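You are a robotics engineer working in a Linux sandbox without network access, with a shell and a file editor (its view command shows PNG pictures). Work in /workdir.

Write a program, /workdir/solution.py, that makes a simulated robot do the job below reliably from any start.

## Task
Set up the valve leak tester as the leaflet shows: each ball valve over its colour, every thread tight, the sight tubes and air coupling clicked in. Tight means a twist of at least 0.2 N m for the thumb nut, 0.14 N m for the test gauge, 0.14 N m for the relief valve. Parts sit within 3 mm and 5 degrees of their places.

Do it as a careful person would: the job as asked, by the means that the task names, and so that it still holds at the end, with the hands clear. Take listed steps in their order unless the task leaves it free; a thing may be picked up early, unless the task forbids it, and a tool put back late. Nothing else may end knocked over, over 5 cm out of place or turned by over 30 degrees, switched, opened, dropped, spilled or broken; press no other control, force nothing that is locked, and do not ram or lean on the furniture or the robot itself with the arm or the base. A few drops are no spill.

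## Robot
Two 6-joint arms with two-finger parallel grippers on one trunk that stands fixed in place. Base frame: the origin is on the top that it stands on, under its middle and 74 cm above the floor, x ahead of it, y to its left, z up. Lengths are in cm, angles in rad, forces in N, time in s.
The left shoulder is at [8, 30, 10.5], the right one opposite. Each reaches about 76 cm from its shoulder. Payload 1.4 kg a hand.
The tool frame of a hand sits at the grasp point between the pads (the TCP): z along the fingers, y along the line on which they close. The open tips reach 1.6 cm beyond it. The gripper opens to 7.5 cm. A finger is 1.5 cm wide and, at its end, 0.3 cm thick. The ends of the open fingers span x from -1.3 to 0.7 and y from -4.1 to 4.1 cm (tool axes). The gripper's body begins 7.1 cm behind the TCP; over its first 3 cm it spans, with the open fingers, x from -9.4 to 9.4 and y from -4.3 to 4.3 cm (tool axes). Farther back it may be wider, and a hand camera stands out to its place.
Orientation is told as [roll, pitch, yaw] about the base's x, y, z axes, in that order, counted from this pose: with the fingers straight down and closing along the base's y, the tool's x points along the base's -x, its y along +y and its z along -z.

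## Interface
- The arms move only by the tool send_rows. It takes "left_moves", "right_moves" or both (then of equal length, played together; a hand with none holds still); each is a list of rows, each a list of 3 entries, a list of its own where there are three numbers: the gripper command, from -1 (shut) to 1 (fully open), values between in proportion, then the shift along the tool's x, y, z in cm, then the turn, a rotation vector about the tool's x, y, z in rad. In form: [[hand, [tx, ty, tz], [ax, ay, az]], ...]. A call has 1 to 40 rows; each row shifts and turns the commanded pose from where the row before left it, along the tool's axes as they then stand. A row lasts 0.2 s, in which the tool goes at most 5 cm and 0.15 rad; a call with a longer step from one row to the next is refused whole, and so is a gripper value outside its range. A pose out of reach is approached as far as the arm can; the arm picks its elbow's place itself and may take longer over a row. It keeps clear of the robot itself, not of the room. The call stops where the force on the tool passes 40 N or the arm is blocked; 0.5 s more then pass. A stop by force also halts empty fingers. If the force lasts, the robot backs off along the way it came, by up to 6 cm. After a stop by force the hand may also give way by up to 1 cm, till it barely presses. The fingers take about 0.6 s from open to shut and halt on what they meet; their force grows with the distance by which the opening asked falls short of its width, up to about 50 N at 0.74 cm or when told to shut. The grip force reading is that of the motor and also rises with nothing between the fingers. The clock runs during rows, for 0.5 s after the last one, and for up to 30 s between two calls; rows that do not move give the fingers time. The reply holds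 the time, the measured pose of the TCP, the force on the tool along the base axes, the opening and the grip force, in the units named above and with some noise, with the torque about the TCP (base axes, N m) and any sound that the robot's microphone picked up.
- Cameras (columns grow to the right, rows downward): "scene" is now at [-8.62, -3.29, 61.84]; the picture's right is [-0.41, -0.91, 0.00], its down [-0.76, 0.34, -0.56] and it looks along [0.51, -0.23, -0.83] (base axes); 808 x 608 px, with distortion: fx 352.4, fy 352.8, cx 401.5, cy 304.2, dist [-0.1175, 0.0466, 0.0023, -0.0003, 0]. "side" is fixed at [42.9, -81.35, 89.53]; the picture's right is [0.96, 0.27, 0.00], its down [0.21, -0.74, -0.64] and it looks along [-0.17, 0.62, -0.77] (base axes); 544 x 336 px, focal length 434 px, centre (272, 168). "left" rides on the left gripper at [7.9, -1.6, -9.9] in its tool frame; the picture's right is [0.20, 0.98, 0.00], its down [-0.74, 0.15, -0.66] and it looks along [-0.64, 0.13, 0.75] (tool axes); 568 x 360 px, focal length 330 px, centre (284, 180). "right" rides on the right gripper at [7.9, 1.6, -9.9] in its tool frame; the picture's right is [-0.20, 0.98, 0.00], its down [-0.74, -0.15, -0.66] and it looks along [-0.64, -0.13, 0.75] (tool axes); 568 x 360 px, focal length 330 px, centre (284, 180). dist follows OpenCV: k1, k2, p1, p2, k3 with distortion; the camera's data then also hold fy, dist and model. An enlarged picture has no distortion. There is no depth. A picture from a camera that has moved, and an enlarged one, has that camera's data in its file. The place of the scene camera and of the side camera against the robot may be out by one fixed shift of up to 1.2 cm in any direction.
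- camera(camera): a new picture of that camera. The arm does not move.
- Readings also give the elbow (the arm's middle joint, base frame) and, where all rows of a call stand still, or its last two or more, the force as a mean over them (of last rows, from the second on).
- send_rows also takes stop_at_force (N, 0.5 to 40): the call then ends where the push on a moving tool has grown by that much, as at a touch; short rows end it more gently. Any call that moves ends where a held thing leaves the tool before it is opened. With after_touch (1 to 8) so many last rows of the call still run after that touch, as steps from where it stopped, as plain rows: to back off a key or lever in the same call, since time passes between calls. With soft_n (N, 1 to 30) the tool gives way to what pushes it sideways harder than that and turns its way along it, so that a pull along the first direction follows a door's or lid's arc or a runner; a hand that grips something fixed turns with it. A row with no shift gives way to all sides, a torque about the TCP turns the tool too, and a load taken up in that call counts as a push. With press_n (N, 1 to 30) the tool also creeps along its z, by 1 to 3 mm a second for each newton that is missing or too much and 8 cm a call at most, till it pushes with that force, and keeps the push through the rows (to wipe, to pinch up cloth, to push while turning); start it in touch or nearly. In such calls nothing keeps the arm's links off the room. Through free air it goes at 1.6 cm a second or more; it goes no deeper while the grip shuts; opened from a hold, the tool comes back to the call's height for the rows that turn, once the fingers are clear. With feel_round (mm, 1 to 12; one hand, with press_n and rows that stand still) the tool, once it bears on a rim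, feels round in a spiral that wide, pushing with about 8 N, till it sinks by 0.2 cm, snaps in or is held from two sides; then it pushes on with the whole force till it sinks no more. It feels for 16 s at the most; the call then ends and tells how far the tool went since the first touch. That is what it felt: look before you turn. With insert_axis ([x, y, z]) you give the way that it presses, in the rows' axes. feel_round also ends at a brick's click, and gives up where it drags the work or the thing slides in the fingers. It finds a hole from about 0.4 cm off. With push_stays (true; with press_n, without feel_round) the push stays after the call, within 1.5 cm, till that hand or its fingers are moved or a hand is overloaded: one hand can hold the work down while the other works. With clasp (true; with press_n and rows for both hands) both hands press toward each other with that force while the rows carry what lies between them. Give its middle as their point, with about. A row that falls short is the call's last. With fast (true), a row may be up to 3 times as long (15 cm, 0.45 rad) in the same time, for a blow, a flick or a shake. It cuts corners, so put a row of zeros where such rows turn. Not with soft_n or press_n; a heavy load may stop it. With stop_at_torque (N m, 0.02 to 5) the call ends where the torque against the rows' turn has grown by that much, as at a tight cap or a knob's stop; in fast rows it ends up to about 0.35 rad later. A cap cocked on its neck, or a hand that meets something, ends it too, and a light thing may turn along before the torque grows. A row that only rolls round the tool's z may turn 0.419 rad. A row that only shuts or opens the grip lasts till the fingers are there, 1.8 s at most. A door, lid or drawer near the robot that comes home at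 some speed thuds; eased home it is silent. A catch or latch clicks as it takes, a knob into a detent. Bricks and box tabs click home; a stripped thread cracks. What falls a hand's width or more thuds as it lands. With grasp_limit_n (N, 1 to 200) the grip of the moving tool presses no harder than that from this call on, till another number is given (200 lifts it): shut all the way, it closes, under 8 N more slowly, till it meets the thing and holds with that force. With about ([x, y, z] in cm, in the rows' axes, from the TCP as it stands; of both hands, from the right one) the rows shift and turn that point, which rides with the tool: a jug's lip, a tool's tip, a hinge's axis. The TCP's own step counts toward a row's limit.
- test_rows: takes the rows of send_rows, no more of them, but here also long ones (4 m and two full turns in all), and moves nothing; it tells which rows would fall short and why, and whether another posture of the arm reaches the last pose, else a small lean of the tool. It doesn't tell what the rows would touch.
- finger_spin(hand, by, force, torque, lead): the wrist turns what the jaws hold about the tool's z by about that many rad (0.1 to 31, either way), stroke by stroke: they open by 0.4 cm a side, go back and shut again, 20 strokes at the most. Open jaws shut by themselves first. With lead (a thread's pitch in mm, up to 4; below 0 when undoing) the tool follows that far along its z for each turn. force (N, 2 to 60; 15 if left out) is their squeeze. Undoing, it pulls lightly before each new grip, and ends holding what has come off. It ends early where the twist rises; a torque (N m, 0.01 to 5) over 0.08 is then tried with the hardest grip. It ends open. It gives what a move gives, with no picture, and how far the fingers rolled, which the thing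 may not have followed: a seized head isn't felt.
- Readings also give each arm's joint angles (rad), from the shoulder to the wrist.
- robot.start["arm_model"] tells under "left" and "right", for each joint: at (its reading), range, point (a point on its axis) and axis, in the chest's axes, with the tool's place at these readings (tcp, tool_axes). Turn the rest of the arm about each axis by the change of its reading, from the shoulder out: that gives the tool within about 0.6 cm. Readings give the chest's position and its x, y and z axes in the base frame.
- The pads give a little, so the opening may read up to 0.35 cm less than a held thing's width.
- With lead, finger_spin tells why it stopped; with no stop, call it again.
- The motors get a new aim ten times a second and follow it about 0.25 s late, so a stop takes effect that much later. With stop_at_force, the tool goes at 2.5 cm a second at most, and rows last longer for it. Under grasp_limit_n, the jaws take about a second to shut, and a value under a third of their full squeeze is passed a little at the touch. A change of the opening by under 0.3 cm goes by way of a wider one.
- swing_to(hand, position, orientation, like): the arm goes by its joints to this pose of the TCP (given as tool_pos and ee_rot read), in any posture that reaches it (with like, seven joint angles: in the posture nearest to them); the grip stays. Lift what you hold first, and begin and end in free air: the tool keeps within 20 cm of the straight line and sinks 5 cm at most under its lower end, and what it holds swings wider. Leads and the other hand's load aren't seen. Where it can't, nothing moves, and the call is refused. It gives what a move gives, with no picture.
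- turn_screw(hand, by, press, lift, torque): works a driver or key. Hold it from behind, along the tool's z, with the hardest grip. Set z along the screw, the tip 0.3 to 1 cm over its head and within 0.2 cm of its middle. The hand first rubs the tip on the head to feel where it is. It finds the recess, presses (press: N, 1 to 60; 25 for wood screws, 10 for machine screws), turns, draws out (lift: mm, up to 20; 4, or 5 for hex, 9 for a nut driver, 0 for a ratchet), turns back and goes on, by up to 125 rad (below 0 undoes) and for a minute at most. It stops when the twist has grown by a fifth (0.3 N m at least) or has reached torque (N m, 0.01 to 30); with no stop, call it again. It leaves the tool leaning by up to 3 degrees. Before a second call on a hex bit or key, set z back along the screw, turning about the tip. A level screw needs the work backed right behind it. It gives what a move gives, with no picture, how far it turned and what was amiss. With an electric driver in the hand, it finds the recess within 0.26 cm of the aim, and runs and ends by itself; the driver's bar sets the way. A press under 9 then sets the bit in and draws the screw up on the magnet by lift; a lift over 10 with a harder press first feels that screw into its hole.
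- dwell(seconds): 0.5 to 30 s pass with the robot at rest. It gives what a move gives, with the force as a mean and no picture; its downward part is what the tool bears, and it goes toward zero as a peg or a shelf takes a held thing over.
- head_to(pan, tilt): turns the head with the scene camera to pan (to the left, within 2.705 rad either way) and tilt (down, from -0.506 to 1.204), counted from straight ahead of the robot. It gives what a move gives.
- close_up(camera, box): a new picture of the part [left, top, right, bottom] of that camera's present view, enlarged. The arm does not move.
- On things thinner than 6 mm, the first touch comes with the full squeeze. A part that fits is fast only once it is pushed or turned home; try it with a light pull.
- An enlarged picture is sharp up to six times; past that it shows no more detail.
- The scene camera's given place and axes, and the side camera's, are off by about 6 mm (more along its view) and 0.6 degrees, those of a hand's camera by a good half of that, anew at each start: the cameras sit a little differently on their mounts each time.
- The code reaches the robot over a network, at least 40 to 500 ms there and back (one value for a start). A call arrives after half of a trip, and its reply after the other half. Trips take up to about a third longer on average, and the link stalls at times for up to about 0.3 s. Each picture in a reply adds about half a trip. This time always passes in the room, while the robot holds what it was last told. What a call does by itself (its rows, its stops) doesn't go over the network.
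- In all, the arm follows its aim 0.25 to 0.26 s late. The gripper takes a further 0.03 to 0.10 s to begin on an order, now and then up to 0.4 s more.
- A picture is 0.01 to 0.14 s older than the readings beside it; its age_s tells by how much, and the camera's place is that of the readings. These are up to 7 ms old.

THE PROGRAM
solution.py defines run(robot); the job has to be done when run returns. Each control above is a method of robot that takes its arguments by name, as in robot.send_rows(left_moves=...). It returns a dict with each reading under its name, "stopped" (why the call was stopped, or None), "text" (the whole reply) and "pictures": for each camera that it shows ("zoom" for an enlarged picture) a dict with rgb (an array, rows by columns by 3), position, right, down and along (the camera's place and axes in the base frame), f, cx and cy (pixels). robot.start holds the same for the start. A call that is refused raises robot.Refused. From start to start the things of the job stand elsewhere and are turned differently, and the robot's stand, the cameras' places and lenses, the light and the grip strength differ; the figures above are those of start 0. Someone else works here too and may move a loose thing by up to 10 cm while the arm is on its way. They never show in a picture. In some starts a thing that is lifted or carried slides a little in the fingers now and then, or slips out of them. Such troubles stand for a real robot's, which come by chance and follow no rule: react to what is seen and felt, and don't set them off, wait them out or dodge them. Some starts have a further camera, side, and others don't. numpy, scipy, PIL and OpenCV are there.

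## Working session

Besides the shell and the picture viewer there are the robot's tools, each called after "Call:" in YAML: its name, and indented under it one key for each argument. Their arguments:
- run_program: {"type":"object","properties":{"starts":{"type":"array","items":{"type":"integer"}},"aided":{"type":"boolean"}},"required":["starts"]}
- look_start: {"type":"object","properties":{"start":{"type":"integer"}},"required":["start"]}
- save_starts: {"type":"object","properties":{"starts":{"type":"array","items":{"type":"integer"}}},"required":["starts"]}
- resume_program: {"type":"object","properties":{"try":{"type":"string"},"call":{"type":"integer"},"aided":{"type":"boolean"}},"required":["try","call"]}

Start 0 reads:
clock: 0.0
left_tool_pos: [39.62, 29.57, 12.23]
left_ee_rot: [-0.007, 0.009, 0.002]
left_contact_force: [0.0, 0.2, -0.2]
left_moment: [-0.03, 0.0, 0.01]
left_opening: 7.49
left_gripper_force: 0.0
left_joint angles: [0.009, 0.433, 0.0, 1.309, 1.408, 1.564, 0.01]
left_elbow: [19.1, 29.91, 34.5]
right_tool_pos: [16.29, -54.02, 12.55]
right_ee_rot: [-0.009, 0.005, -0.002]
right_contact_force: [1.0, 0.0, -0.6]
right_moment: [0.0, 0.03, -0.02]
right_opening: 7.49
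right_gripper_force: 0.1
right_joint angles: [-1.018, 0.031, 0.0, 1.792, 1.312, 1.581, -1.014]
right_elbow: [7.5, -32.41, 36.9]
chest position: [0.02, 0.02, 10.5]
chest axes: [[1.0, 0.0, 0.0], [0.0, 1.0, 0.0], [0.0, 0.0, 1.0]]
head pan, tilt: [-0.419, 0.979]
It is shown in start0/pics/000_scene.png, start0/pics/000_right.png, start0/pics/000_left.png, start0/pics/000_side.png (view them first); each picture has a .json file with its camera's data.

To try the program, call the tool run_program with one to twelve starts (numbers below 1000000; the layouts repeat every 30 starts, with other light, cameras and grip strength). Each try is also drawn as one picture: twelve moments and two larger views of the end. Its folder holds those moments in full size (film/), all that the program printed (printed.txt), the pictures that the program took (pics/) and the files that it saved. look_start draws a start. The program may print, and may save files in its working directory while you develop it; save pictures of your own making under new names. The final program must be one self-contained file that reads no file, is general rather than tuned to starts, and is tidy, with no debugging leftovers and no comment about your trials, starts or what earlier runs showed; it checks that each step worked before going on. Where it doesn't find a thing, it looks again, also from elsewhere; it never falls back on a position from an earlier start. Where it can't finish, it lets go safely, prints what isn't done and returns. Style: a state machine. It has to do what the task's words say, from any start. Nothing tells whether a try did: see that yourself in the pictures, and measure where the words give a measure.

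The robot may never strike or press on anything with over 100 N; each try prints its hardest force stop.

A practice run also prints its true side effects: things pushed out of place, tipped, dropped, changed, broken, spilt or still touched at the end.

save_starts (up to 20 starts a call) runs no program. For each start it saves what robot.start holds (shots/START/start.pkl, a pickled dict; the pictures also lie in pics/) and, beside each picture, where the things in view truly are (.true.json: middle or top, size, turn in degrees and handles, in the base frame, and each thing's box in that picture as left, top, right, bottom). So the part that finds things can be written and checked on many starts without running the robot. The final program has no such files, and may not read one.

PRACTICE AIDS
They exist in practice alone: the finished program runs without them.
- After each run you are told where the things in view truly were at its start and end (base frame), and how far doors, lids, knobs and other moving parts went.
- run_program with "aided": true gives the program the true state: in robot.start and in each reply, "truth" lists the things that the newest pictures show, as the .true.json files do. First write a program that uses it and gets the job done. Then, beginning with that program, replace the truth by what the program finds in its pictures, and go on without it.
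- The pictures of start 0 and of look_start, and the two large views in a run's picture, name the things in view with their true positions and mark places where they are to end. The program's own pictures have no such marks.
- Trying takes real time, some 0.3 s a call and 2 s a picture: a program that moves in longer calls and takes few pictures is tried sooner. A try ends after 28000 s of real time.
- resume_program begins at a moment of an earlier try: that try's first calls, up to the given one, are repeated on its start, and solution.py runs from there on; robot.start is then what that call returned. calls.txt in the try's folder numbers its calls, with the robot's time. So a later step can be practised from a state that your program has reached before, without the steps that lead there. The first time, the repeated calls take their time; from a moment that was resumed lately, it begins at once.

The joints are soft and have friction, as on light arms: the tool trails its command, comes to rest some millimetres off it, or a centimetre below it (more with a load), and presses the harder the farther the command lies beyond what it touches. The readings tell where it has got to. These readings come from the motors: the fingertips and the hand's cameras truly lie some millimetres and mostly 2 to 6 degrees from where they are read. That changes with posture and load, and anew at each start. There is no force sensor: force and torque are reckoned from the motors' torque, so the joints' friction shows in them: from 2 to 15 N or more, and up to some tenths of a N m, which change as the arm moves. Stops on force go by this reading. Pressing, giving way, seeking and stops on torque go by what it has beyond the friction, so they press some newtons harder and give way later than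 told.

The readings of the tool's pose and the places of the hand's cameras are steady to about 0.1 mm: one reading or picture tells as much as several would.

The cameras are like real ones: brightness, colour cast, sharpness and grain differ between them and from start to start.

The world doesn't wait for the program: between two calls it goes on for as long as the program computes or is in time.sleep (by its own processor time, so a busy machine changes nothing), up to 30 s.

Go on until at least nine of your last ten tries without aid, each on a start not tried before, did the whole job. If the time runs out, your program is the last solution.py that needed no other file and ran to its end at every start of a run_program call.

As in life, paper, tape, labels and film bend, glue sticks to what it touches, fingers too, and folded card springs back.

```bash
cd /workdir && ls -laR . | head -50 && nproc && free -g && python3 -c "import cv2, scipy, numpy; print(cv2.__version__, scipy.__version__, numpy.__version__)"
```

```text
.:
total 16
drwxr-xr-x  4 agent agent 4096 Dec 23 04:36 .
drwxr-xr-x 22 root  root  4096 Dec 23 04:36 ..
drwxr-xr-x  2 agent agent 4096 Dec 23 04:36 pics
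drwxr-xr-x  3 agent agent 4096 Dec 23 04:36 start0

./pics:
total 8
drwxr-xr-x 2 agent agent 4096 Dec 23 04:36 .
drwxr-xr-x 4 agent agent 4096 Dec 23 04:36 ..

./start0:
total 12
drwxr-xr-x 3 agent agent 4096 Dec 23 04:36 .
drwxr-xr-x 4 agent agent 4096 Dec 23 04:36 ..
drwxr-xr-x 2 agent agent 4096 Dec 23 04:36 pics

./start0/pics:
total 1372
drwxr-xr-x 2 agent agent   4096 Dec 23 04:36 .
drwxr-xr-x 3 agent agent   4096 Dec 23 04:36 ..
-rw-r--r-- 1 agent agent    196 Jan  1  1970 000_left.json
-rw-r--r-- 1 agent agent 194437 Jan  1  1970 000_left.png
-rw-r--r-- 1 agent agent    195 Jan  1  1970 000_right.json
-rw-r--r-- 1 agent agent 201939 Jan  1  1970 000_right.png
-rw-r--r-- 1 agent agent    274 Jan  1  1970 000_scene.json
-rw-r--r-- 1 agent agent 711805 Jan  1  1970 000_scene.png
-rw-r--r-- 1 agent agent    193 Jan  1  1970 000_side.json
-rw-r--r-- 1 agent agent 264042 Jan  1  1970 000_side.png
2
               total        used        free      shared  buff/cache   available
Mem:               3           0           3           0           0           3
Swap:              0           0           0
4.12.0 1.16.1 2.3.5
```

View /workdir/start0/pics/000_scene.png

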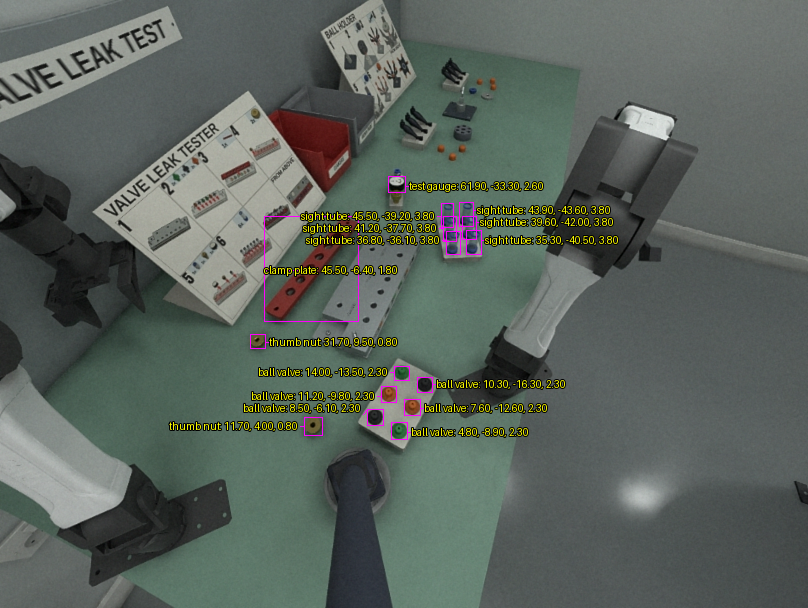

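View /workdir/start0/pics/000_right.png

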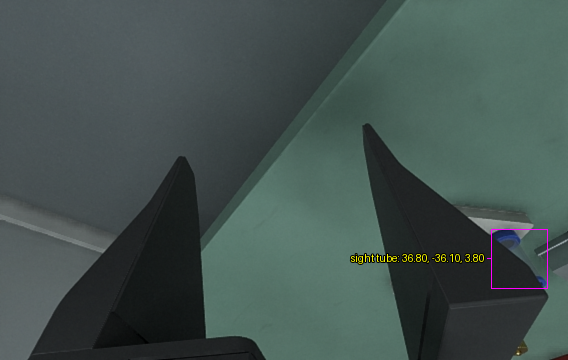

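View /workdir/start0/pics/000_left.png

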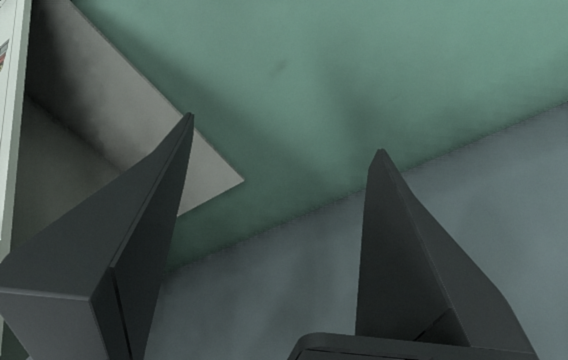

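View /workdir/start0/pics/000_side.png

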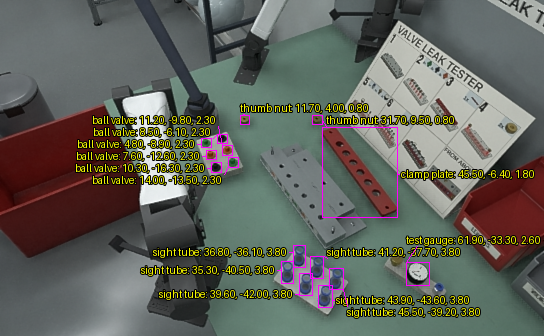

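Call:
save_starts:
  starts: [0,1,2,3,4,5,6,7,8,9,10,11,12,13,14,15,16,17,18,19]

```text
shots/0: start.pkl, pics/000_scene.true.json, pics/000_right.true.json, pics/000_left.true.json, pics/000_side.true.json
shots/1: start.pkl, pics/000_scene.true.json, pics/000_right.true.json, pics/000_left.true.json, pics/000_side.true.json
shots/2: start.pkl, pics/000_scene.true.json, pics/000_right.true.json, pics/000_left.true.json, pics/000_side.true.json
shots/3: start.pkl, pics/000_scene.true.json, pics/000_right.true.json, pics/000_left.true.json, pics/000_side.true.json
shots/4: start.pkl, pics/000_scene.true.json, pics/000_right.true.json, pics/000_left.true.json, pics/000_side.true.json
shots/5: start.pkl, pics/000_scene.true.json, pics/000_right.true.json, pics/000_left.true.json, pics/000_side.true.json
shots/6: start.pkl, pics/000_scene.true.json, pics/000_right.true.json, pics/000_left.true.json, pics/000_side.true.json
shots/7: start.pkl, pics/000_scene.true.json, pics/000_right.true.json, pics/000_left.true.json, pics/000_side.true.json
shots/8: start.pkl, pics/000_scene.true.json, pics/000_right.true.json, pics/000_left.true.json, pics/000_side.true.json
shots/9: start.pkl, pics/000_scene.true.json, pics/000_right.true.json, pics/000_left.true.json, pics/000_side.true.json
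shots/10: start.pkl, pics/000_scene.true.json, pics/000_right.true.json, pics/000_left.true.json, pics/000_side.true.json
shots/11: start.pkl, pics/000_scene.true.json, pics/000_right.true.json, pics/000_left.true.json, pics/000_side.true.json
shots/12: start.pkl, pics/000_scene.true.json, pics/000_right.true.json, pics/000_left.true.json, pics/000_side.true.json
shots/13: start.pkl, pics/000_scene.true.json, pics/000_right.true.json, pics/000_left.true.json, pics/000_side.true.json
shots/14: start.pkl, pics/000_scene.true.json, pics/000_right.true.json, pics/000_left.true.json, pics/000_side.true.json
shots/15: start.pkl, pics/000_scene.true.json, pics/000_right.true.json, pics/000_left.true.json, pics/000_side.true.json
shots/16: start.pkl, pics/000_scene.true.json, pics/000_right.true.json, pics/000_left.true.json, pics/000_side.true.json
shots/17: start.pkl, pics/000_scene.true.json, pics/000_right.true.json, pics/000_left.true.json, pics/000_side.true.json
shots/18: start.pkl, pics/000_scene.true.json, pics/000_right.true.json, pics/000_left.true.json, pics/000_side.true.json
shots/19: start.pkl, pics/000_scene.true.json, pics/000_right.true.json, pics/000_left.true.json, pics/000_side.true.json
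```

```bash
cd /workdir && cat start0/pics/*.json; echo; ls shots shots/0 shots/0/pics; cat shots/0/pics/*scene.true.json
```

```text
{"position": [31.85, 27.99, 22.19], "right": [-0.2062, 0.9785, -0.0058], "down": [0.7442, 0.1606, 0.6484], "along": [0.6354, 0.1293, -0.7614], "f": 329.8, "cx": 284.0, "cy": 180.0, "age_s": 0.091}{"position": [8.4, -52.33, 22.51], "right": [0.2036, 0.979, -0.0116], "down": [0.7429, -0.1468, 0.6531], "along": [0.6377, -0.1416, -0.7572], "f": 329.8, "cx": 284.0, "cy": 180.0, "age_s": 0.107}{"position": [-8.62, -3.29, 61.84], "right": [-0.4072, -0.9133, 0.0], "down": [-0.7584, 0.3381, -0.5573], "along": [0.509, -0.2269, -0.8303], "f": 352.4, "cx": 401.5, "cy": 304.2, "fy": 352.8, "dist": [-0.1175, 0.0466, 0.0023, -0.0003, 0], "model": "radial", "age_s": 0.079}{"position": [42.9, -81.35, 89.53], "right": [0.9637, 0.2671, 0.0], "down": [0.2054, -0.741, -0.6393], "along": [-0.1708, 0.6161, -0.7689], "f": 434.2, "cx": 272.0, "cy": 168.0, "age_s": 0.095}
shots:
0
1
10
11
12
13
14
15
16
17
18
19
2
3
4
5
6
7
8
9

shots/0:
pics
start.pkl

shots/0/pics:
000_left.json
000_left.png
000_left.true.json
000_right.json
000_right.png
000_right.true.json
000_scene.json
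000_scene.png
000_scene.true.json
000_side.json
000_side.png
000_side.true.json
{"time_s": 0.0, "things": [{"name": "ball valve", "centre": [7.6, -12.6, 2.3], "size": [2.7, 2.7, 3.4], "yaw": -143.0, "tilt": 0, "foot_top_z": [0.6, 4.0], "box": [404, 399, 420, 415]}, {"name": "ball valve", "centre": [8.5, -6.1, 2.3], "size": [2.7, 2.7, 3.4], "yaw": -143.0, "tilt": 0, "foot_top_z": [0.6, 4.0], "box": [367, 409, 383, 425]}, {"name": "ball valve", "centre": [14.0, -13.5, 2.3], "size": [2.7, 2.7, 3.4], "yaw": -143.0, "tilt": 0, "foot_top_z": [0.6, 4.0], "box": [394, 366, 409, 380]}, {"name": "ball valve", "centre": [4.8, -8.9, 2.3], "size": [2.7, 2.7, 3.4], "yaw": -143.0, "tilt": 0, "foot_top_z": [0.6, 4.0], "box": [391, 422, 407, 439]}, {"name": "ball valve", "centre": [11.2, -9.8, 2.3], "size": [2.7, 2.7, 3.4], "yaw": -143.0, "tilt": 0, "foot_top_z": [0.6, 4.0], "box": [381, 386, 396, 402]}, {"name": "ball valve", "centre": [10.3, -16.3, 2.3], "size": [2.7, 2.7, 3.4], "yaw": -143.0, "tilt": 0, "foot_top_z": [0.6, 4.0], "box": [417, 377, 432, 392]}, {"name": "clamp plate", "centre": [45.5, -6.4, 1.8], "size": [30.4, 4.4, 1.2], "yaw": -50.0, "tilt": 0, "foot_top_z": [1.2, 2.4], "box": [264, 216, 358, 321]}, {"name": "thumb nut", "centre": [11.7, 4.0, 0.8], "size": [2.7, 2.7, 1.5], "yaw": -126.0, "tilt": 0, "foot_top_z": [0.0, 1.5], "box": [304, 417, 322, 435]}, {"name": "thumb nut", "centre": [31.7, 9.5, 0.8], "size": [2.7, 2.7, 1.5], "yaw": -166.0, "tilt": 0, "foot_top_z": [0.0, 1.5], "box": [250, 334, 265, 348]}, {"name": "sight tube", "centre": [35.3, -40.5, 3.8], "size": [2.5, 2.6, 6.3], "yaw": -110.0, "tilt": 0, "foot_top_z": [0.6, 6.9], "box": [466, 230, 481, 254]}, {"name": "sight tube", "centre": [39.6, -42.0, 3.8], "size": [2.5, 2.6, 6.3], "yaw": -110.0, "tilt": 0, "foot_top_z":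 [0.6, 6.9], "box": [462, 216, 476, 239]}, {"name": "sight tube", "centre": [43.9, -43.6, 3.8], "size": [2.5, 2.6, 6.3], "yaw": -110.0, "tilt": 0, "foot_top_z": [0.6, 6.9], "box": [459, 202, 473, 226]}, {"name": "sight tube", "centre": [36.8, -36.1, 3.8], "size": [2.5, 2.6, 6.3], "yaw": -110.0, "tilt": 0, "foot_top_z": [0.6, 6.9], "box": [446, 231, 460, 254]}, {"name": "sight tube", "centre": [41.2, -37.7, 3.8], "size": [2.5, 2.6, 6.3], "yaw": -110.0, "tilt": 0, "foot_top_z": [0.6, 6.9], "box": [443, 216, 456, 241]}, {"name": "sight tube", "centre": [45.5, -39.2, 3.8], "size": [2.5, 2.6, 6.3], "yaw": -110.0, "tilt": 0, "foot_top_z": [0.6, 6.9], "box": [441, 203, 453, 227]}, {"name": "test gauge", "centre": [61.9, -33.3, 2.6], "size": [4.2, 4.2, 3.9], "yaw": -25.0, "tilt": 0, "foot_top_z": [0.6, 4.5], "box": [388, 176, 405, 192]}]}
```

Call:
save_starts:
  starts: [20,21,22,23,24,25,26,27,28,29]

```text
shots/20: start.pkl, pics/000_scene.true.json, pics/000_right.true.json, pics/000_left.true.json, pics/000_side.true.json
shots/21: start.pkl, pics/000_scene.true.json, pics/000_right.true.json, pics/000_left.true.json, pics/000_side.true.json
shots/22: start.pkl, pics/000_scene.true.json, pics/000_right.true.json, pics/000_left.true.json, pics/000_side.true.json
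shots/23: start.pkl, pics/000_scene.true.json, pics/000_right.true.json, pics/000_left.true.json, pics/000_side.true.json
shots/24: start.pkl, pics/000_scene.true.json, pics/000_right.true.json, pics/000_left.true.json, pics/000_side.true.json
shots/25: start.pkl, pics/000_scene.true.json, pics/000_right.true.json, pics/000_left.true.json, pics/000_side.true.json
shots/26: start.pkl, pics/000_scene.true.json, pics/000_right.true.json, pics/000_left.true.json, pics/000_side.true.json
shots/27: start.pkl, pics/000_scene.true.json, pics/000_right.true.json, pics/000_left.true.json, pics/000_side.true.json
shots/28: start.pkl, pics/000_scene.true.json, pics/000_right.true.json, pics/000_left.true.json, pics/000_side.true.json
shots/29: start.pkl, pics/000_scene.true.json, pics/000_right.true.json, pics/000_left.true.json, pics/000_side.true.json
```

```bash
cd /workdir && python3 -c "
import pickle, pprint, numpy as np
s=pickle.load(open('shots/0/start.pkl','rb'))
for k,v in s.items():
    if k=='pictures':
        for c,p in v.items():
            print(c,{a:(b.shape if a=='rgb' else b) for a,b in p.items()})
    else:
        print(k,':',v)
"; cat shots/0/pics/*side.true.json; pip list 2>/dev/null
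```

```text
stopped : None
text : clock: 0.0
left_tool_pos: [39.62, 29.57, 12.23]
left_ee_rot: [-0.007, 0.009, 0.002]
left_contact_force: [0.0, 0.2, -0.2]
left_moment: [-0.03, 0.0, 0.01]
left_opening: 7.49
left_gripper_force: 0.0
left_joint angles: [0.009, 0.433, 0.0, 1.309, 1.408, 1.564, 0.01]
left_elbow: [19.1, 29.91, 34.5]
right_tool_pos: [16.29, -54.02, 12.55]
right_ee_rot: [-0.009, 0.005, -0.002]
right_contact_force: [1.0, 0.0, -0.6]
right_moment: [0.0, 0.03, -0.02]
right_opening: 7.49
right_gripper_force: 0.1
right_joint angles: [-1.018, 0.031, 0.0, 1.792, 1.312, 1.581, -1.014]
right_elbow: [7.5, -32.41, 36.9]
chest position: [0.02, 0.02, 10.5]
chest axes: [[1.0, 0.0, 0.0], [0.0, 1.0, 0.0], [0.0, 0.0, 1.0]]
head pan, tilt: [-0.419, 0.979]
clock : 0.0
left_tool_pos : [39.62, 29.57, 12.23]
left_ee_rot : [-0.007, 0.009, 0.002]
left_contact_force : [0.0, 0.2, -0.2]
left_moment : [-0.03, 0.0, 0.01]
left_opening : 7.49
left_gripper_force : 0.0
left_joint angles : [0.009, 0.433, 0.0, 1.309, 1.408, 1.564, 0.01]
left_elbow : [19.1, 29.91, 34.5]
right_tool_pos : [16.29, -54.02, 12.55]
right_ee_rot : [-0.009, 0.005, -0.002]
right_contact_force : [1.0, 0.0, -0.6]
right_moment : [0.0, 0.03, -0.02]
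right_opening : 7.49
right_gripper_force : 0.1
right_joint angles : [-1.018, 0.031, 0.0, 1.792, 1.312, 1.581, -1.014]
right_elbow : [7.5, -32.41, 36.9]
chest position : [0.02, 0.02, 10.5]
chest axes : [[1.0, 0.0, 0.0], [0.0, 1.0, 0.0], [0.0, 0.0, 1.0]]
head pan, tilt : [-0.419, 0.979]
scene {'position': array([-8.62, -3.29, 61.84]), 'right': array([-0.4072, -0.9133,  0.    ]), 'down': array([-0.7584,  0.3381, -0.5573]), 'along': array([ 0.509 , -0.2269, -0.8303]), 'f': 352.4, 'cx': 401.5, 'cy': 304.2, 'fy': 352.8, 'dist': array([-0.1175,  0.0466,  0.0023, -0.0003,  0.    ]), 'model': 'radial', 'age_s': 0.079, 'rgb': (608, 808, 3)}
right {'position': array([  8.4 , -52.33,  22.51]), 'right': array([ 0.2036,  0.979 , -0.0116]), 'down': array([ 0.7429, -0.1468,  0.6531]), 'along': array([ 0.6377, -0.1416, -0.7572]), 'f': 329.8, 'cx': 284.0, 'cy': 180.0, 'age_s': 0.107, 'rgb': (360, 568, 3)}
left {'position': array([31.85, 27.99, 22.19]), 'right': array([-0.2062,  0.9785, -0.0058]), 'down': array([0.7442, 0.1606, 0.6484]), 'along': array([ 0.6354,  0.1293, -0.7614]), 'f': 329.8, 'cx': 284.0, 'cy': 180.0, 'age_s': 0.091, 'rgb': (360, 568, 3)}
side {'position': array([ 42.9 , -81.35,  89.53]), 'right': array([0.9637, 0.2671, 0.    ]), 'down': array([ 0.2054, -0.741 , -0.6393]), 'along': array([-0.1708,  0.6161, -0.7689]), 'f': 434.2, 'cx': 272.0, 'cy': 168.0, 'age_s': 0.095, 'rgb': (336, 544, 3)}
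arm_model : {'left': {'at': [0.00803, 0.43249, 0.0, 1.309, 1.40848, 1.56347, 0.00995], 'range': [[-2.58309, 3.01942], [-1.53589, 2.05949], [0.0, 0.0], [0.03491, 3.05433], [-1.53589, 1.53589], [0.03491, 3.10669], [-2.05949, 2.05949]], 'point': [[6.0, 30.0, -4.09], [8.0, 29.98, 0.0], [8.0, 29.98, 0.0], [19.06, 29.89, 23.97], [44.22, 29.69, 25.73], [48.11, 29.66, 18.3], [44.13, 29.66, 14.8]], 'axis': [[0.0, 0.0, -1.0], [0.0081, 1.0, 0.0], [0.0, 0.0, 0.0], [0.0081, 1.0, 0.0], [0.0081, 1.0, 0.0], [0.9999, -0.0081, -0.0082], [0.0083, 0.0072, 0.9999]], 'slides': [False, False, False, False, False, False, False], 'tcp': [39.63, 29.56, 1.74], 'tool_axes': [[-1.0, -0.0018, 0.0083], [-0.0019, 1.0, -0.0072], [-0.0083, -0.0072, -0.9999]]}, 'right': {'at': [-1.01683, 0.03176, 0.0, 1.79298, 1.31179, 1.58074, -1.01439], 'range': [[-2.58309, 3.01942], [-1.53589, 2.05949], [0.0, 0.0], [0.03491, 3.05433], [-1.53589, 1.53589], [0.03491, 3.10669], [-2.05949, 2.05949]], 'point': [[6.0, -30.0, -4.09], [7.05, -31.7, 0.0], [7.05, -31.7, 0.0], [7.5, -32.41, 26.39], [20.76, -53.86, 26.04], [22.86, -57.26, 18.66], [20.76, -53.93, 15.11]], 'axis': [[0.0, 0.0, 1.0], [0.8505, 0.5261, 0.0], [0.0, 0.0, 0.0], [0.8505, 0.5261, 0.0], [0.8505, 0.5261, 0.0], [-0.526, 0.8504, -0.005], [-0.0058, -0.0095, -0.9999]], 'slides': [False, False, False, False, False, False, False], 'tcp': [16.29, -54.04, 2.04], 'tool_axes': [[-1.0, 0.0025, 0.0058], [0.0024, 1.0, -0.0095], [-0.0058, -0.0095, -0.9999]]}}
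{"time_s": 0.0, "things": [{"name": "ball valve", "centre": [7.6, -12.6, 2.3], "size": [2.7, 2.7, 3.4], "yaw": -143.0, "tilt": 0, "foot_top_z": [0.6, 4.0], "box": [206, 150, 216, 159]}, {"name": "ball valve", "centre": [8.5, -6.1, 2.3], "size": [2.7, 2.7, 3.4], "yaw": -143.0, "tilt": 0, "foot_top_z": [0.6, 4.0], "box": [217, 134, 227, 143]}, {"name": "ball valve", "centre": [14.0, -13.5, 2.3], "size": [2.7, 2.7, 3.4], "yaw": -143.0, "tilt": 0, "foot_top_z": [0.6, 4.0], "box": [228, 157, 238, 167]}, {"name": "ball valve", "centre": [4.8, -8.9, 2.3], "size": [2.7, 2.7, 3.4], "yaw": -143.0, "tilt": 0, "foot_top_z": [0.6, 4.0], "box": [201, 138, 211, 147]}, {"name": "ball valve", "centre": [11.2, -9.8, 2.3], "size": [2.7, 2.7, 3.4], "yaw": -143.0, "tilt": 0, "foot_top_z": [0.6, 4.0], "box": [222, 145, 232, 155]}, {"name": "ball valve", "centre": [10.3, -16.3, 2.3], "size": [2.7, 2.7, 3.4], "yaw": -143.0, "tilt": 0, "foot_top_z": [0.6, 4.0], "box": [211, 162, 221, 172]}, {"name": "clamp plate", "centre": [45.5, -6.4, 1.8], "size": [30.4, 4.4, 1.2], "yaw": -50.0, "tilt": 0, "foot_top_z": [1.2, 2.4], "box": [322, 127, 397, 217]}, {"name": "thumb nut", "centre": [11.7, 4.0, 0.8], "size": [2.7, 2.7, 1.5], "yaw": -126.0, "tilt": 0, "foot_top_z": [0.0, 1.5], "box": [240, 115, 249, 124]}, {"name": "thumb nut", "centre": [31.7, 9.5, 0.8], "size": [2.7, 2.7, 1.5], "yaw": -166.0, "tilt": 0, "foot_top_z": [0.0, 1.5], "box": [312, 115, 322, 124]}, {"name": "sight tube", "centre": [35.3, -40.5, 3.8], "size": [2.5, 2.6, 6.3], "yaw": -110.0, "tilt": 0, "foot_top_z": [0.6, 6.9], "box": [281, 261, 293, 283]}, {"name": "sight tube", "centre": [39.6, -42.0, 3.8], "size": [2.5, 2.6, 6.3], "yaw": -110.0, "tilt": 0, "foot_top_z": [0.6, 6.9], "box": [299, 273, 312, 295]}, {"name": "sight tube", "centre":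 [43.9, -43.6, 3.8], "size": [2.5, 2.6, 6.3], "yaw": -110.0, "tilt": 0, "foot_top_z": [0.6, 6.9], "box": [318, 285, 332, 307]}, {"name": "sight tube", "centre": [36.8, -36.1, 3.8], "size": [2.5, 2.6, 6.3], "yaw": -110.0, "tilt": 0, "foot_top_z": [0.6, 6.9], "box": [293, 245, 305, 267]}, {"name": "sight tube", "centre": [41.2, -37.7, 3.8], "size": [2.5, 2.6, 6.3], "yaw": -110.0, "tilt": 0, "foot_top_z": [0.6, 6.9], "box": [310, 256, 323, 278]}, {"name": "sight tube", "centre": [45.5, -39.2, 3.8], "size": [2.5, 2.6, 6.3], "yaw": -110.0, "tilt": 0, "foot_top_z": [0.6, 6.9], "box": [329, 268, 343, 289]}, {"name": "test gauge", "centre": [61.9, -33.3, 2.6], "size": [4.2, 4.2, 3.9], "yaw": -25.0, "tilt": 0, "foot_top_z": [0.6, 4.5], "box": [406, 262, 429, 285]}]}
```

```bash
cd /workdir && cat > solution.py <<'E'
import numpy as np, cv2
def run(robot):
    def save(n, r):
        for k,p in r['pictures'].items():
            cv2.imwrite(f'{n}_{k}.png', p['rgb'][:,:,::-1])
            print(n,k,p['rgb'].shape,{a:b for a,b in p.items() if a!='rgb'})
    print(robot.start['text'])
    for i,b in enumerate([[90,85,330,330],[100,150,220,270],[160,110,280,230],[210,100,320,220],[160,220,280,330],[220,160,330,270],[300,220,430,370],[370,160,430,220],[430,190,500,265],[350,350,450,450],[255,210,365,330]]):
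        r=robot.close_up(camera='scene', box=b)
        save(f'z{i}', r)
    print(r['text'])
    for i,b in enumerate([[360,40,520,220],[250,140,350,250],[380,245,460,300]]):
        r=robot.close_up(camera='side', box=b)
        save(f's{i}', r)
E
```

```text
(no output)
```

Call:
run_program:
  starts: [0]
  aided: true

```text
start 0: the program ran to its end; ended at 7 s after 14 calls; force stops 0; side effects: none; picture: runs/003_start0/film.png
truly, at the start (base frame, cm): ball valve middle [7.6, -12.6, 2.3], turned -143.0 degrees; ball valve middle [8.5, -6.1, 2.3], turned -143.0 degrees; ball valve middle [14.0, -13.5, 2.3], turned -143.0 degrees; ball valve middle [4.8, -8.9, 2.3], turned -143.0 degrees; ball valve middle [11.2, -9.8, 2.3], turned -143.0 degrees; ball valve middle [10.3, -16.3, 2.3], turned -143.0 degrees; clamp plate middle [45.5, -6.4, 1.8], turned -50.0 degrees; thumb nut middle [11.7, 4.0, 0.8], turned -126.0 degrees; thumb nut middle [31.7, 9.5, 0.8], turned -166.0 degrees; sight tube middle [35.3, -40.5, 3.8], turned -110.0 degrees; sight tube middle [39.6, -42.0, 3.8], turned -110.0 degrees; sight tube middle [43.9, -43.6, 3.8], turned -110.0 degrees; sight tube middle [36.8, -36.1, 3.8], turned -110.0 degrees; sight tube middle [41.2, -37.7, 3.8], turned -110.0 degrees; sight tube middle [45.5, -39.2, 3.8], turned -110.0 degrees; test gauge middle [61.9, -33.3, 2.6], turned -25.0 degrees
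truly, at the end (base frame, cm): ball valve middle [7.6, -12.6, 2.3], turned -143.0 degrees; ball valve middle [8.5, -6.1, 2.3], turned -143.0 degrees; ball valve middle [14.0, -13.5, 2.3], turned -143.0 degrees; ball valve middle [4.8, -8.9, 2.3], turned -143.0 degrees; ball valve middle [11.2, -9.8, 2.3], turned -143.0 degrees; ball valve middle [10.3, -16.3, 2.3], turned -143.0 degrees; clamp plate middle [45.5, -6.4, 1.8], turned -50.0 degrees; thumb nut middle [11.7, 4.0, 0.8], turned -126.0 degrees; thumb nut middle [31.7, 9.5, 0.8], turned -166.0 degrees; sight tube middle [35.3, -40.5, 3.8], turned -110.0 degrees; sight tube middle [39.6, -42.0, 3.8], turned -110.0 degrees; sight tube middle [43.9, -43.6, 3.8], turned -110.0 degrees; sight tube middle [36.8, -36.1, 3.8], turned -110.0 degrees; sight tube middle [41.2, -37.7, 3.8], turned -110.0 degrees; sight tube middle [45.5, -39.2, 3.8], turned -110.0 degrees; test gauge middle [61.9, -33.3, 2.6], turned -25.0 degrees
-0.9133,  0.    ]), 'down': array([-0.7584,  0.3381, -0.5573]), 'along': array([ 0.509 , -0.2269, -0.8303]), 'f': 1850.5, 'cx': 1397.5, 'cy': 469.4, 'age_s': 0.101}
z5 zoom (609, 808, 3) {'position': array([-8.62, -3.29, 61.84]), 'right': array([-0.4072, -0.9133,  0.    ]), 'down': array([-0.7584,  0.3381, -0.5573]), 'along': array([ 0.509 , -0.2269, -0.8303]), 'f': 1832.5, 'cx': 1086.0, 'cy': 788.1, 'age_s': 0.104}
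z6 zoom (609, 808, 3) {'position': array([-8.62, -3.29, 61.84]), 'right': array([-0.4072, -0.9133,  0.    ]), 'down': array([-0.7584,  0.3381, -0.5573]), 'along': array([ 0.509 , -0.2269, -0.8303]), 'f': 1410.6, 'cx': 553.2, 'cy': 343.0, 'age_s': 0.088}
z7 zoom (609, 808, 3) {'position': array([-8.62, -3.29, 61.84]), 'right': array([-0.4072, -0.9133,  0.    ]), 'down': array([-0.7584,  0.3381, -0.5573]), 'along': array([ 0.509 , -0.2269, -0.8303]), 'f': 3428.5, 'cx': 418.4, 'cy': 1434.5, 'age_s': 0.076}
z8 zoom (609, 808, 3) {'position': array([-8.62, -3.29, 61.84]), 'right': array([-0.4072, -0.9133,  0.    ]), 'down': array([-0.7584,  0.3381, -0.5573]), 'along': array([ 0.509 , -0.2269, -0.8303]), 'f': 2765.3, 'cx': -103.7, 'cy': 917.2, 'age_s': 0.099}
z9 zoom (609, 808, 3) {'position': array([-8.62, -3.29, 61.84]), 'right': array([-0.4072, -0.9133,  0.    ]), 'down': array([-0.7584,  0.3381, -0.5573]), 'along': array([ 0.509 , -0.2269, -0.8303]), 'f': 2092.9, 'cx': 412.8, 'cy': -272.4, 'age_s': 0.096}
z10 zoom (609, 808, 3) {'position': array([-8.62, -3.29, 61.84]), 'right': array([-0.4072, -0.9133,  0.    ]), 'down': array([-0.7584,  0.3381, -0.5573]), 'along': array([ 0.509 , -0.2269, -0.8303]), 'f': 1742.3, 'cx': 867.0, 'cy': 479.7, 'age_s': 0.09}
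4.94 times; it has an f, cx and cy of its own
s0 zoom (336, 544, 3) {'position': array([ 42.9 , -81.35,  89.53]), 'right': array([0.9637, 0.2671, 0.    ]), 'down': array([ 0.2054, -0.741 , -0.6393]), 'along': array([-0.1708,  0.6161, -0.7689]), 'f': 810.4, 'cx': 36.3, 'cy': 238.9, 'age_s': 0.077}
s1 zoom (336, 544, 3) {'position': array([ 42.9 , -81.35,  89.53]), 'right': array([0.9637, 0.2671, 0.    ]), 'down': array([ 0.2054, -0.741 , -0.6393]), 'along': array([-0.1708,  0.6161, -0.7689]), 'f': 1326.1, 'cx': 186.5, 'cy': 85.5, 'age_s': 0.081}
s2 zoom (336, 544, 3) {'position': array([ 42.9 , -81.35,  89.53]), 'right': array([0.9637, 0.2671, 0.    ]), 'down': array([ 0.2054, -0.741 , -0.6393]), 'along': array([-0.1708,  0.6161, -0.7689]), 'f': 2652.3, 'cx': -632.1, 'cy': -470.4, 'age_s': 0.102}
```

```bash
cd /workdir && ls -R runs | head -80; cat runs/003_start0/calls.txt; head -40 runs/003_start0/printed.txt
```

```text
runs:
003_start0

runs/003_start0:
calls.txt
film
film.png
pics
printed.txt
s0_zoom.png
s1_zoom.png
s2_zoom.png
solution.py
z0_zoom.png
z10_zoom.png
z1_zoom.png
z2_zoom.png
z3_zoom.png
z4_zoom.png
z5_zoom.png
z6_zoom.png
z7_zoom.png
z8_zoom.png
z9_zoom.png

runs/003_start0/film:
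00_0s.png
01_0s.png
02_0s.png
03_5s.png
04_5s.png
05_5s.png
06_5s.png
07_5s.png
08_5s.png
09_7s.png
10_7s.png
11_7s.png

runs/003_start0/pics:
000_left.json
000_left.png
000_right.json
000_right.png
000_scene.json
000_scene.png
000_side.json
000_side.png
001_zoom.json
001_zoom.png
002_zoom.json
002_zoom.png
003_zoom.json
003_zoom.png
004_zoom.json
004_zoom.png
005_zoom.json
005_zoom.png
006_zoom.json
006_zoom.png
007_zoom.json
007_zoom.png
008_zoom.json
008_zoom.png
009_zoom.json
009_zoom.png
010_zoom.json
010_zoom.png
011_zoom.json
011_zoom.png
013_zoom.json
013_zoom.png
014_zoom.json
014_zoom.png
015_zoom.json
015_zoom.png
1 0.2 s close_up
2 0.7 s close_up
3 1.2 s close_up
4 1.8 s close_up
5 2.2 s close_up
6 2.7 s close_up
7 3.2 s close_up
8 3.8 s close_up
9 4.2 s close_up
10 4.8 s close_up
11 5.3 s close_up
12 5.8 s close_up
13 6.4 s close_up
14 6.8 s close_up
clock: 0.0
left_tool_pos: [39.62, 29.57, 12.23]
left_ee_rot: [-0.007, 0.009, 0.002]
left_contact_force: [0.0, 0.2, -0.2]
left_moment: [-0.03, 0.0, 0.01]
left_opening: 7.49
left_gripper_force: 0.0
left_joint angles: [0.009, 0.433, 0.0, 1.309, 1.408, 1.564, 0.01]
left_elbow: [19.1, 29.91, 34.5]
right_tool_pos: [16.29, -54.02, 12.55]
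right_ee_rot: [-0.009, 0.005, -0.002]
right_contact_force: [1.0, 0.0, -0.6]
right_moment: [0.0, 0.03, -0.02]
right_opening: 7.49
right_gripper_force: 0.1
right_joint angles: [-1.018, 0.031, 0.0, 1.792, 1.312, 1.581, -1.014]
right_elbow: [7.5, -32.41, 36.9]
chest position: [0.02, 0.02, 10.5]
chest axes: [[1.0, 0.0, 0.0], [0.0, 1.0, 0.0], [0.0, 0.0, 1.0]]
head pan, tilt: [-0.419, 0.979]
z0 zoom (609, 808, 3) {'position': array([-8.62, -3.29, 61.84]), 'right': array([-0.4072, -0.9133,  0.    ]), 'down': array([-0.7584,  0.3381, -0.5573]), 'along': array([ 0.509 , -0.2269, -0.8303]), 'f': 810.0, 'cx': 873.7, 'cy': 547.3, 'age_s': 0.089}
z1 zoom (609, 808, 3) {'position': array([-8.62, -3.29, 61.84]), 'right': array([-0.4072, -0.9133,  0.    ]), 'down': array([-0.7584,  0.3381, -0.5573]), 'along': array([ 0.509 , -0.2269, -0.8303]), 'f': 1628.6, 'cx': 1588.8, 'cy': 773.1, 'age_s': 0.079}
z2 zoom (609, 808, 3) {'position': array([-8.62, -3.29, 61.84]), 'right': array([-0.4072, -0.9133,  0.    ]), 'down': array([-0.7584,  0.3381, -0.5573]), 'along': array([ 0.509 , -0.2269, -0.8303]), 'f': 1605.1, 'cx': 1277.3, 'cy': 954.0, 'age_s': 0.08}
z3 zoom (609, 808, 3) {'position': array([-8.62, -3.29, 61.84]), 'right': array([-0.4072, -0.9133,  0.    ]), 'down': array([-0.7584,  0.3381, -0.5573]), 'along': array([ 0.509 , -0.2269, -0.8303]), 'f': 1614.6, 'cx': 1061.2, 'cy': 1000.2, 'age_s': 0.097}
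z4 zoom (609, 808, 3) {'position': array([-8.62, -3.29, 61.84]), 'right': array([-0.4072, -0.9133,  0.    ]), 'down': array([-0.7584,  0.3381, -0.5573]), 'along': array([ 0.509 , -0.2269, -0.8303]), 'f': 1850.5, 'cx': 1397.5, 'cy': 469.4, 'age_s': 0.101}
z5 zoom (609, 808, 3) {'position': array([-8.62, -3.29, 61.84]), 'right': array([-0.4072, -0.9133,  0.    ]), 'down': array([-0.7584,  0.3381, -0.5573]), 'along': array([ 0.509 , -0.2269, -0.8303]), 'f': 1832.5, 'cx': 1086.0, 'cy': 788.1, 'age_s': 0.104}
z6 zoom (609, 808, 3) {'position': array([-8.62, -3.29, 61.84]), 'right': array([-0.4072, -0.9133,  0.    ]), 'down': array([-0.7584,  0.3381, -0.5573]), 'along': array([ 0.509 , -0.2269, -0.8303]), 'f': 1410.6, 'cx': 553.2, 'cy': 343.0, 'age_s': 0.088}
z7 zoom (609, 808, 3) {'position': array([-8.62, -3.29, 61.84]), 'right': array([-0.4072, -0.9133,  0.    ]), 'down': array([-0.7584,  0.3381, -0.5573]), 'along': array([ 0.509 , -0.2269, -0.8303]), 'f': 3428.5, 'cx': 418.4, 'cy': 1434.5, 'age_s': 0.076}
z8 zoom (609, 808, 3) {'position': array([-8.62, -3.29, 61.84]), 'right': array([-0.4072, -0.9133,  0.    ]), 'down': array([-0.7584,  0.3381, -0.5573]), 'along': array([ 0.509 , -0.2269, -0.8303]), 'f': 2765.3, 'cx': -103.7, 'cy': 917.2, 'age_s': 0.099}
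z9 zoom (609, 808, 3) {'position': array([-8.62, -3.29, 61.84]), 'right': array([-0.4072, -0.9133,  0.    ]), 'down': array([-0.7584,  0.3381, -0.5573]), 'along': array([ 0.509 , -0.2269, -0.8303]), 'f': 2092.9, 'cx': 412.8, 'cy': -272.4, 'age_s': 0.096}
z10 zoom (609, 808, 3) {'position': array([-8.62, -3.29, 61.84]), 'right': array([-0.4072, -0.9133,  0.    ]), 'down': array([-0.7584,  0.3381, -0.5573]), 'along': array([ 0.509 , -0.2269, -0.8303]), 'f': 1742.3, 'cx': 867.0, 'cy': 479.7, 'age_s': 0.09}
4.94 times; it has an f, cx and cy of its own
s0 zoom (336, 544, 3) {'position': array([ 42.9 , -81.35,  89.53]), 'right': array([0.9637, 0.2671, 0.    ]), 'down': array([ 0.2054, -0.741 , -0.6393]), 'along': array([-0.1708,  0.6161, -0.7689]), 'f': 810.4, 'cx': 36.3, 'cy': 238.9, 'age_s': 0.077}
s1 zoom (336, 544, 3) {'position': array([ 42.9 , -81.35,  89.53]), 'right': array([0.9637, 0.2671, 0.    ]), 'down': array([ 0.2054, -0.741 , -0.6393]), 'along': array([-0.1708,  0.6161, -0.7689]), 'f': 1326.1, 'cx': 186.5, 'cy': 85.5, 'age_s': 0.081}
s2 zoom (336, 544, 3) {'position': array([ 42.9 , -81.35,  89.53]), 'right': array([0.9637, 0.2671, 0.    ]), 'down': array([ 0.2054, -0.741 , -0.6393]), 'along': array([-0.1708,  0.6161, -0.7689]), 'f': 2652.3, 'cx': -632.1, 'cy': -470.4, 'age_s': 0.102}
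```

View /workdir/runs/003_start0/z0_zoom.png

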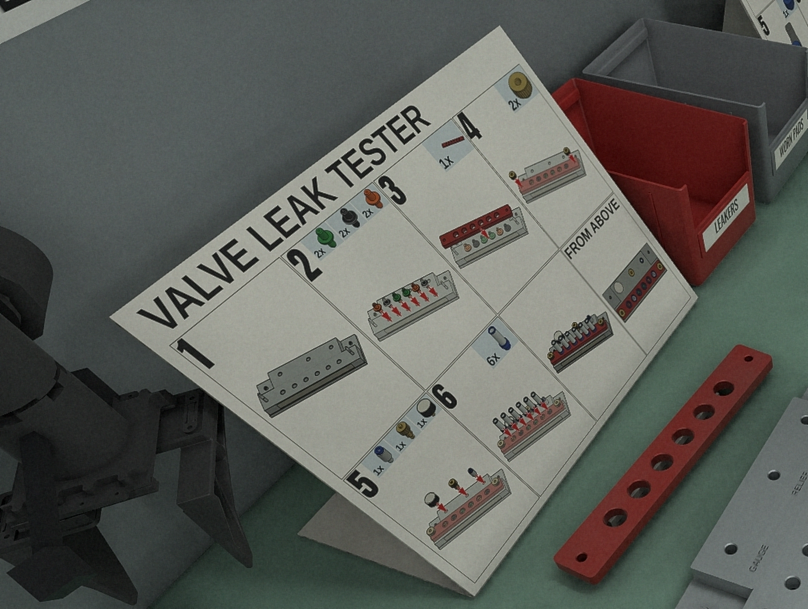

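View /workdir/runs/003_start0/z2_zoom.png

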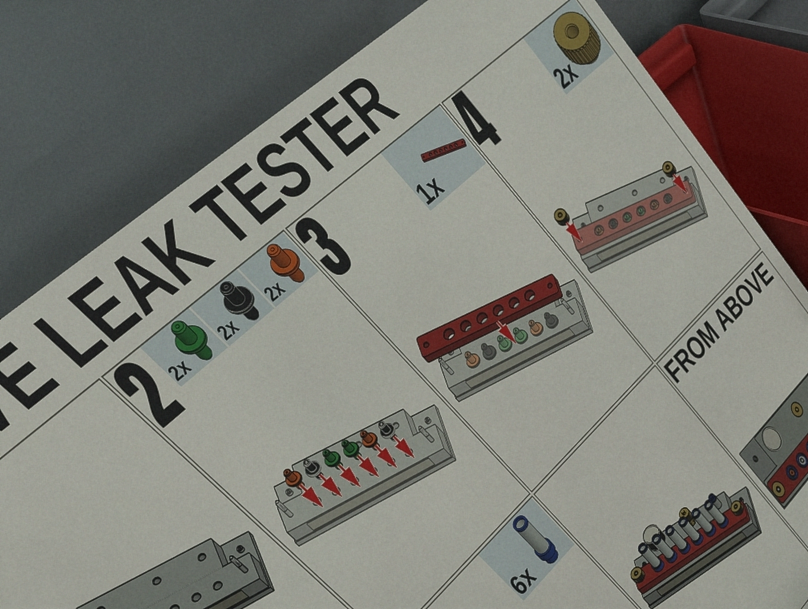

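View /workdir/runs/003_start0/z4_zoom.png

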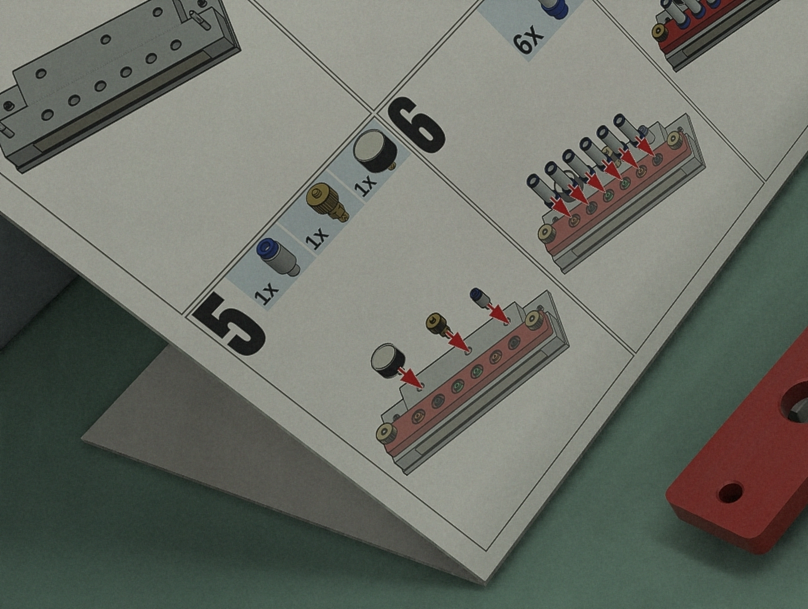

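View /workdir/runs/003_start0/z6_zoom.png

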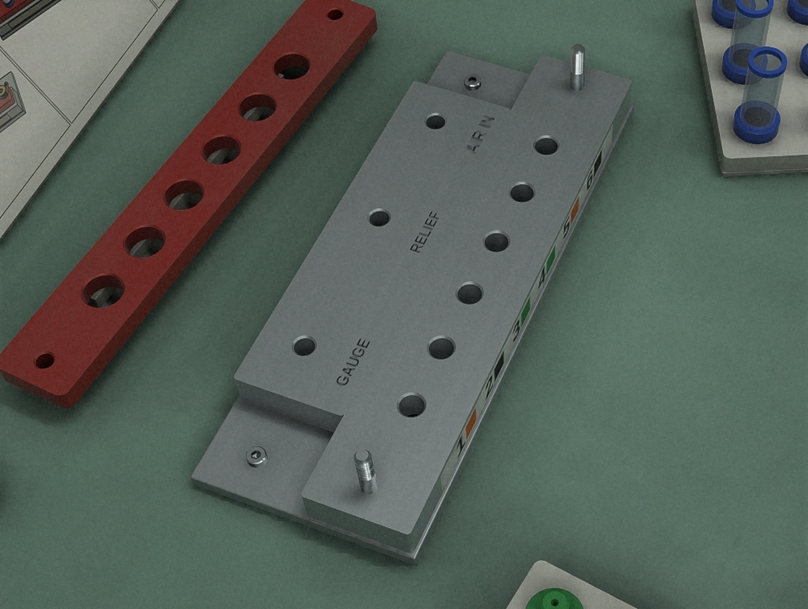

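View /workdir/runs/003_start0/film.png

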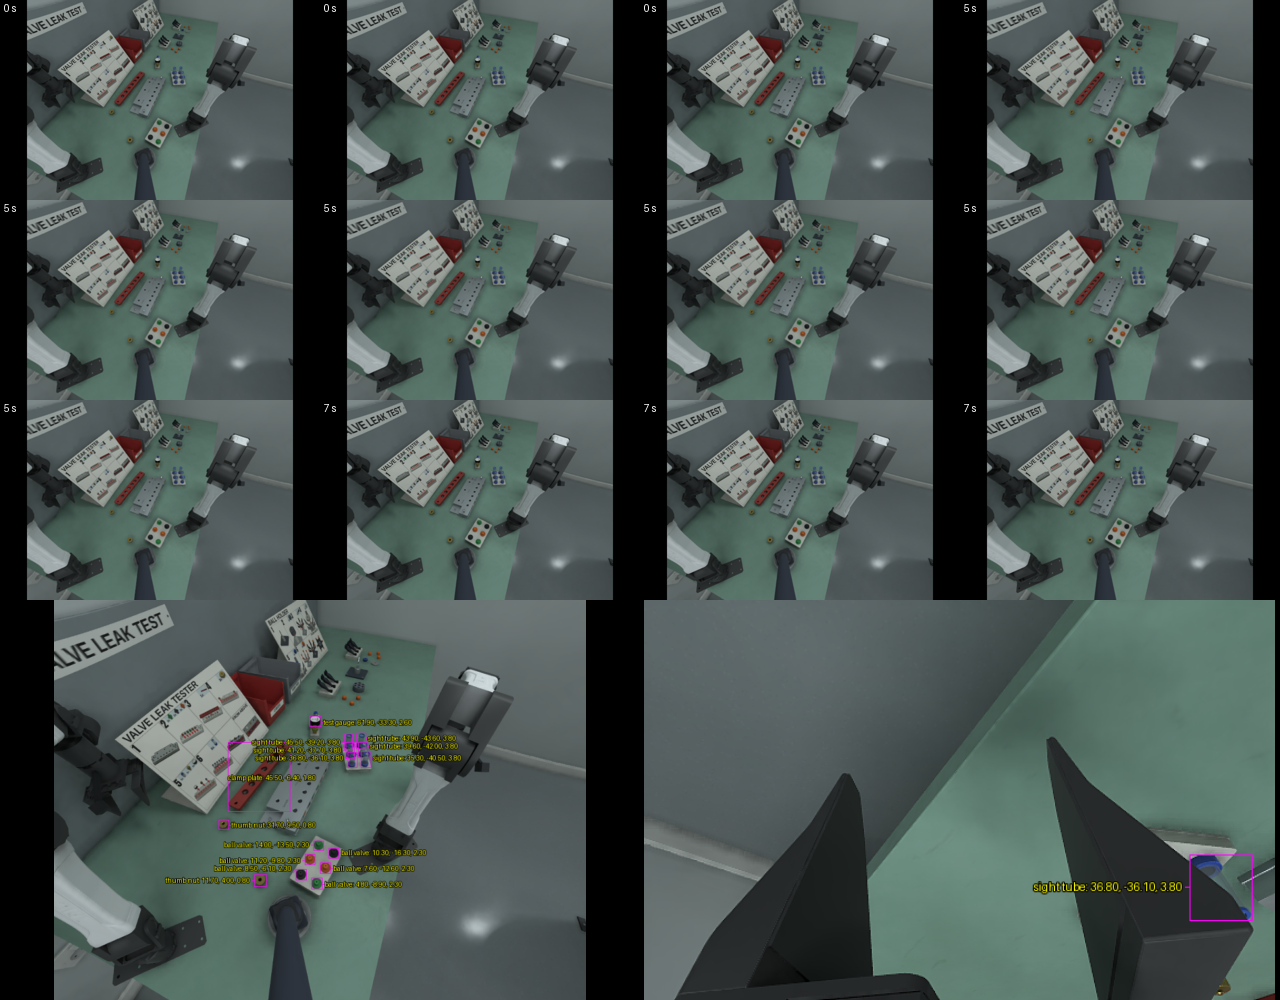

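```bash
cd /workdir && mkdir -p tmp && cat > mont.py <<'E'
import cv2, numpy as np, sys
def mont(files, out, cols=3, w=None, labels=None):
    ims=[cv2.imread(f) if isinstance(f,str) else f for f in files]
    if w: ims=[cv2.resize(i,(w,int(i.shape[0]*w/i.shape[1])),interpolation=cv2.INTER_AREA if w<i.shape[1] else cv2.INTER_CUBIC) for i in ims]
    H=max(i.shape[0] for i in ims); W=max(i.shape[1] for i in ims)
    rows=(len(ims)+cols-1)//cols
    o=np.zeros((rows*H,cols*W,3),np.uint8)
    for k,i in enumerate(ims):
        i=i.copy()
        if i.ndim==2: i=cv2.cvtColor(i,cv2.COLOR_GRAY2BGR)
        l=labels[k] if labels else (files[k][-22:] if isinstance(files[k],str) else str(k))
        cv2.putText(i,str(l),(3,14),0,0.45,(0,255,255),1)
        o[k//cols*H:k//cols*H+i.shape[0],k%cols*W:k%cols*W+i.shape[1]]=i
    cv2.imwrite(out,o)
if __name__=='__main__':
    mont(sys.argv[4:],sys.argv[1],int(sys.argv[2]),int(sys.argv[3]))
E
python3 mont.py tmp/a.png 2 700 runs/003_start0/z7_zoom.png runs/003_start0/z8_zoom.png runs/003_start0/z9_zoom.png runs/003_start0/s2_zoom.png
python3 mont.py tmp/b.png 3 600 shots/{1,2,3,4,5,6,7,8,9}/pics/000_scene.png
```

```text
(no output)
```

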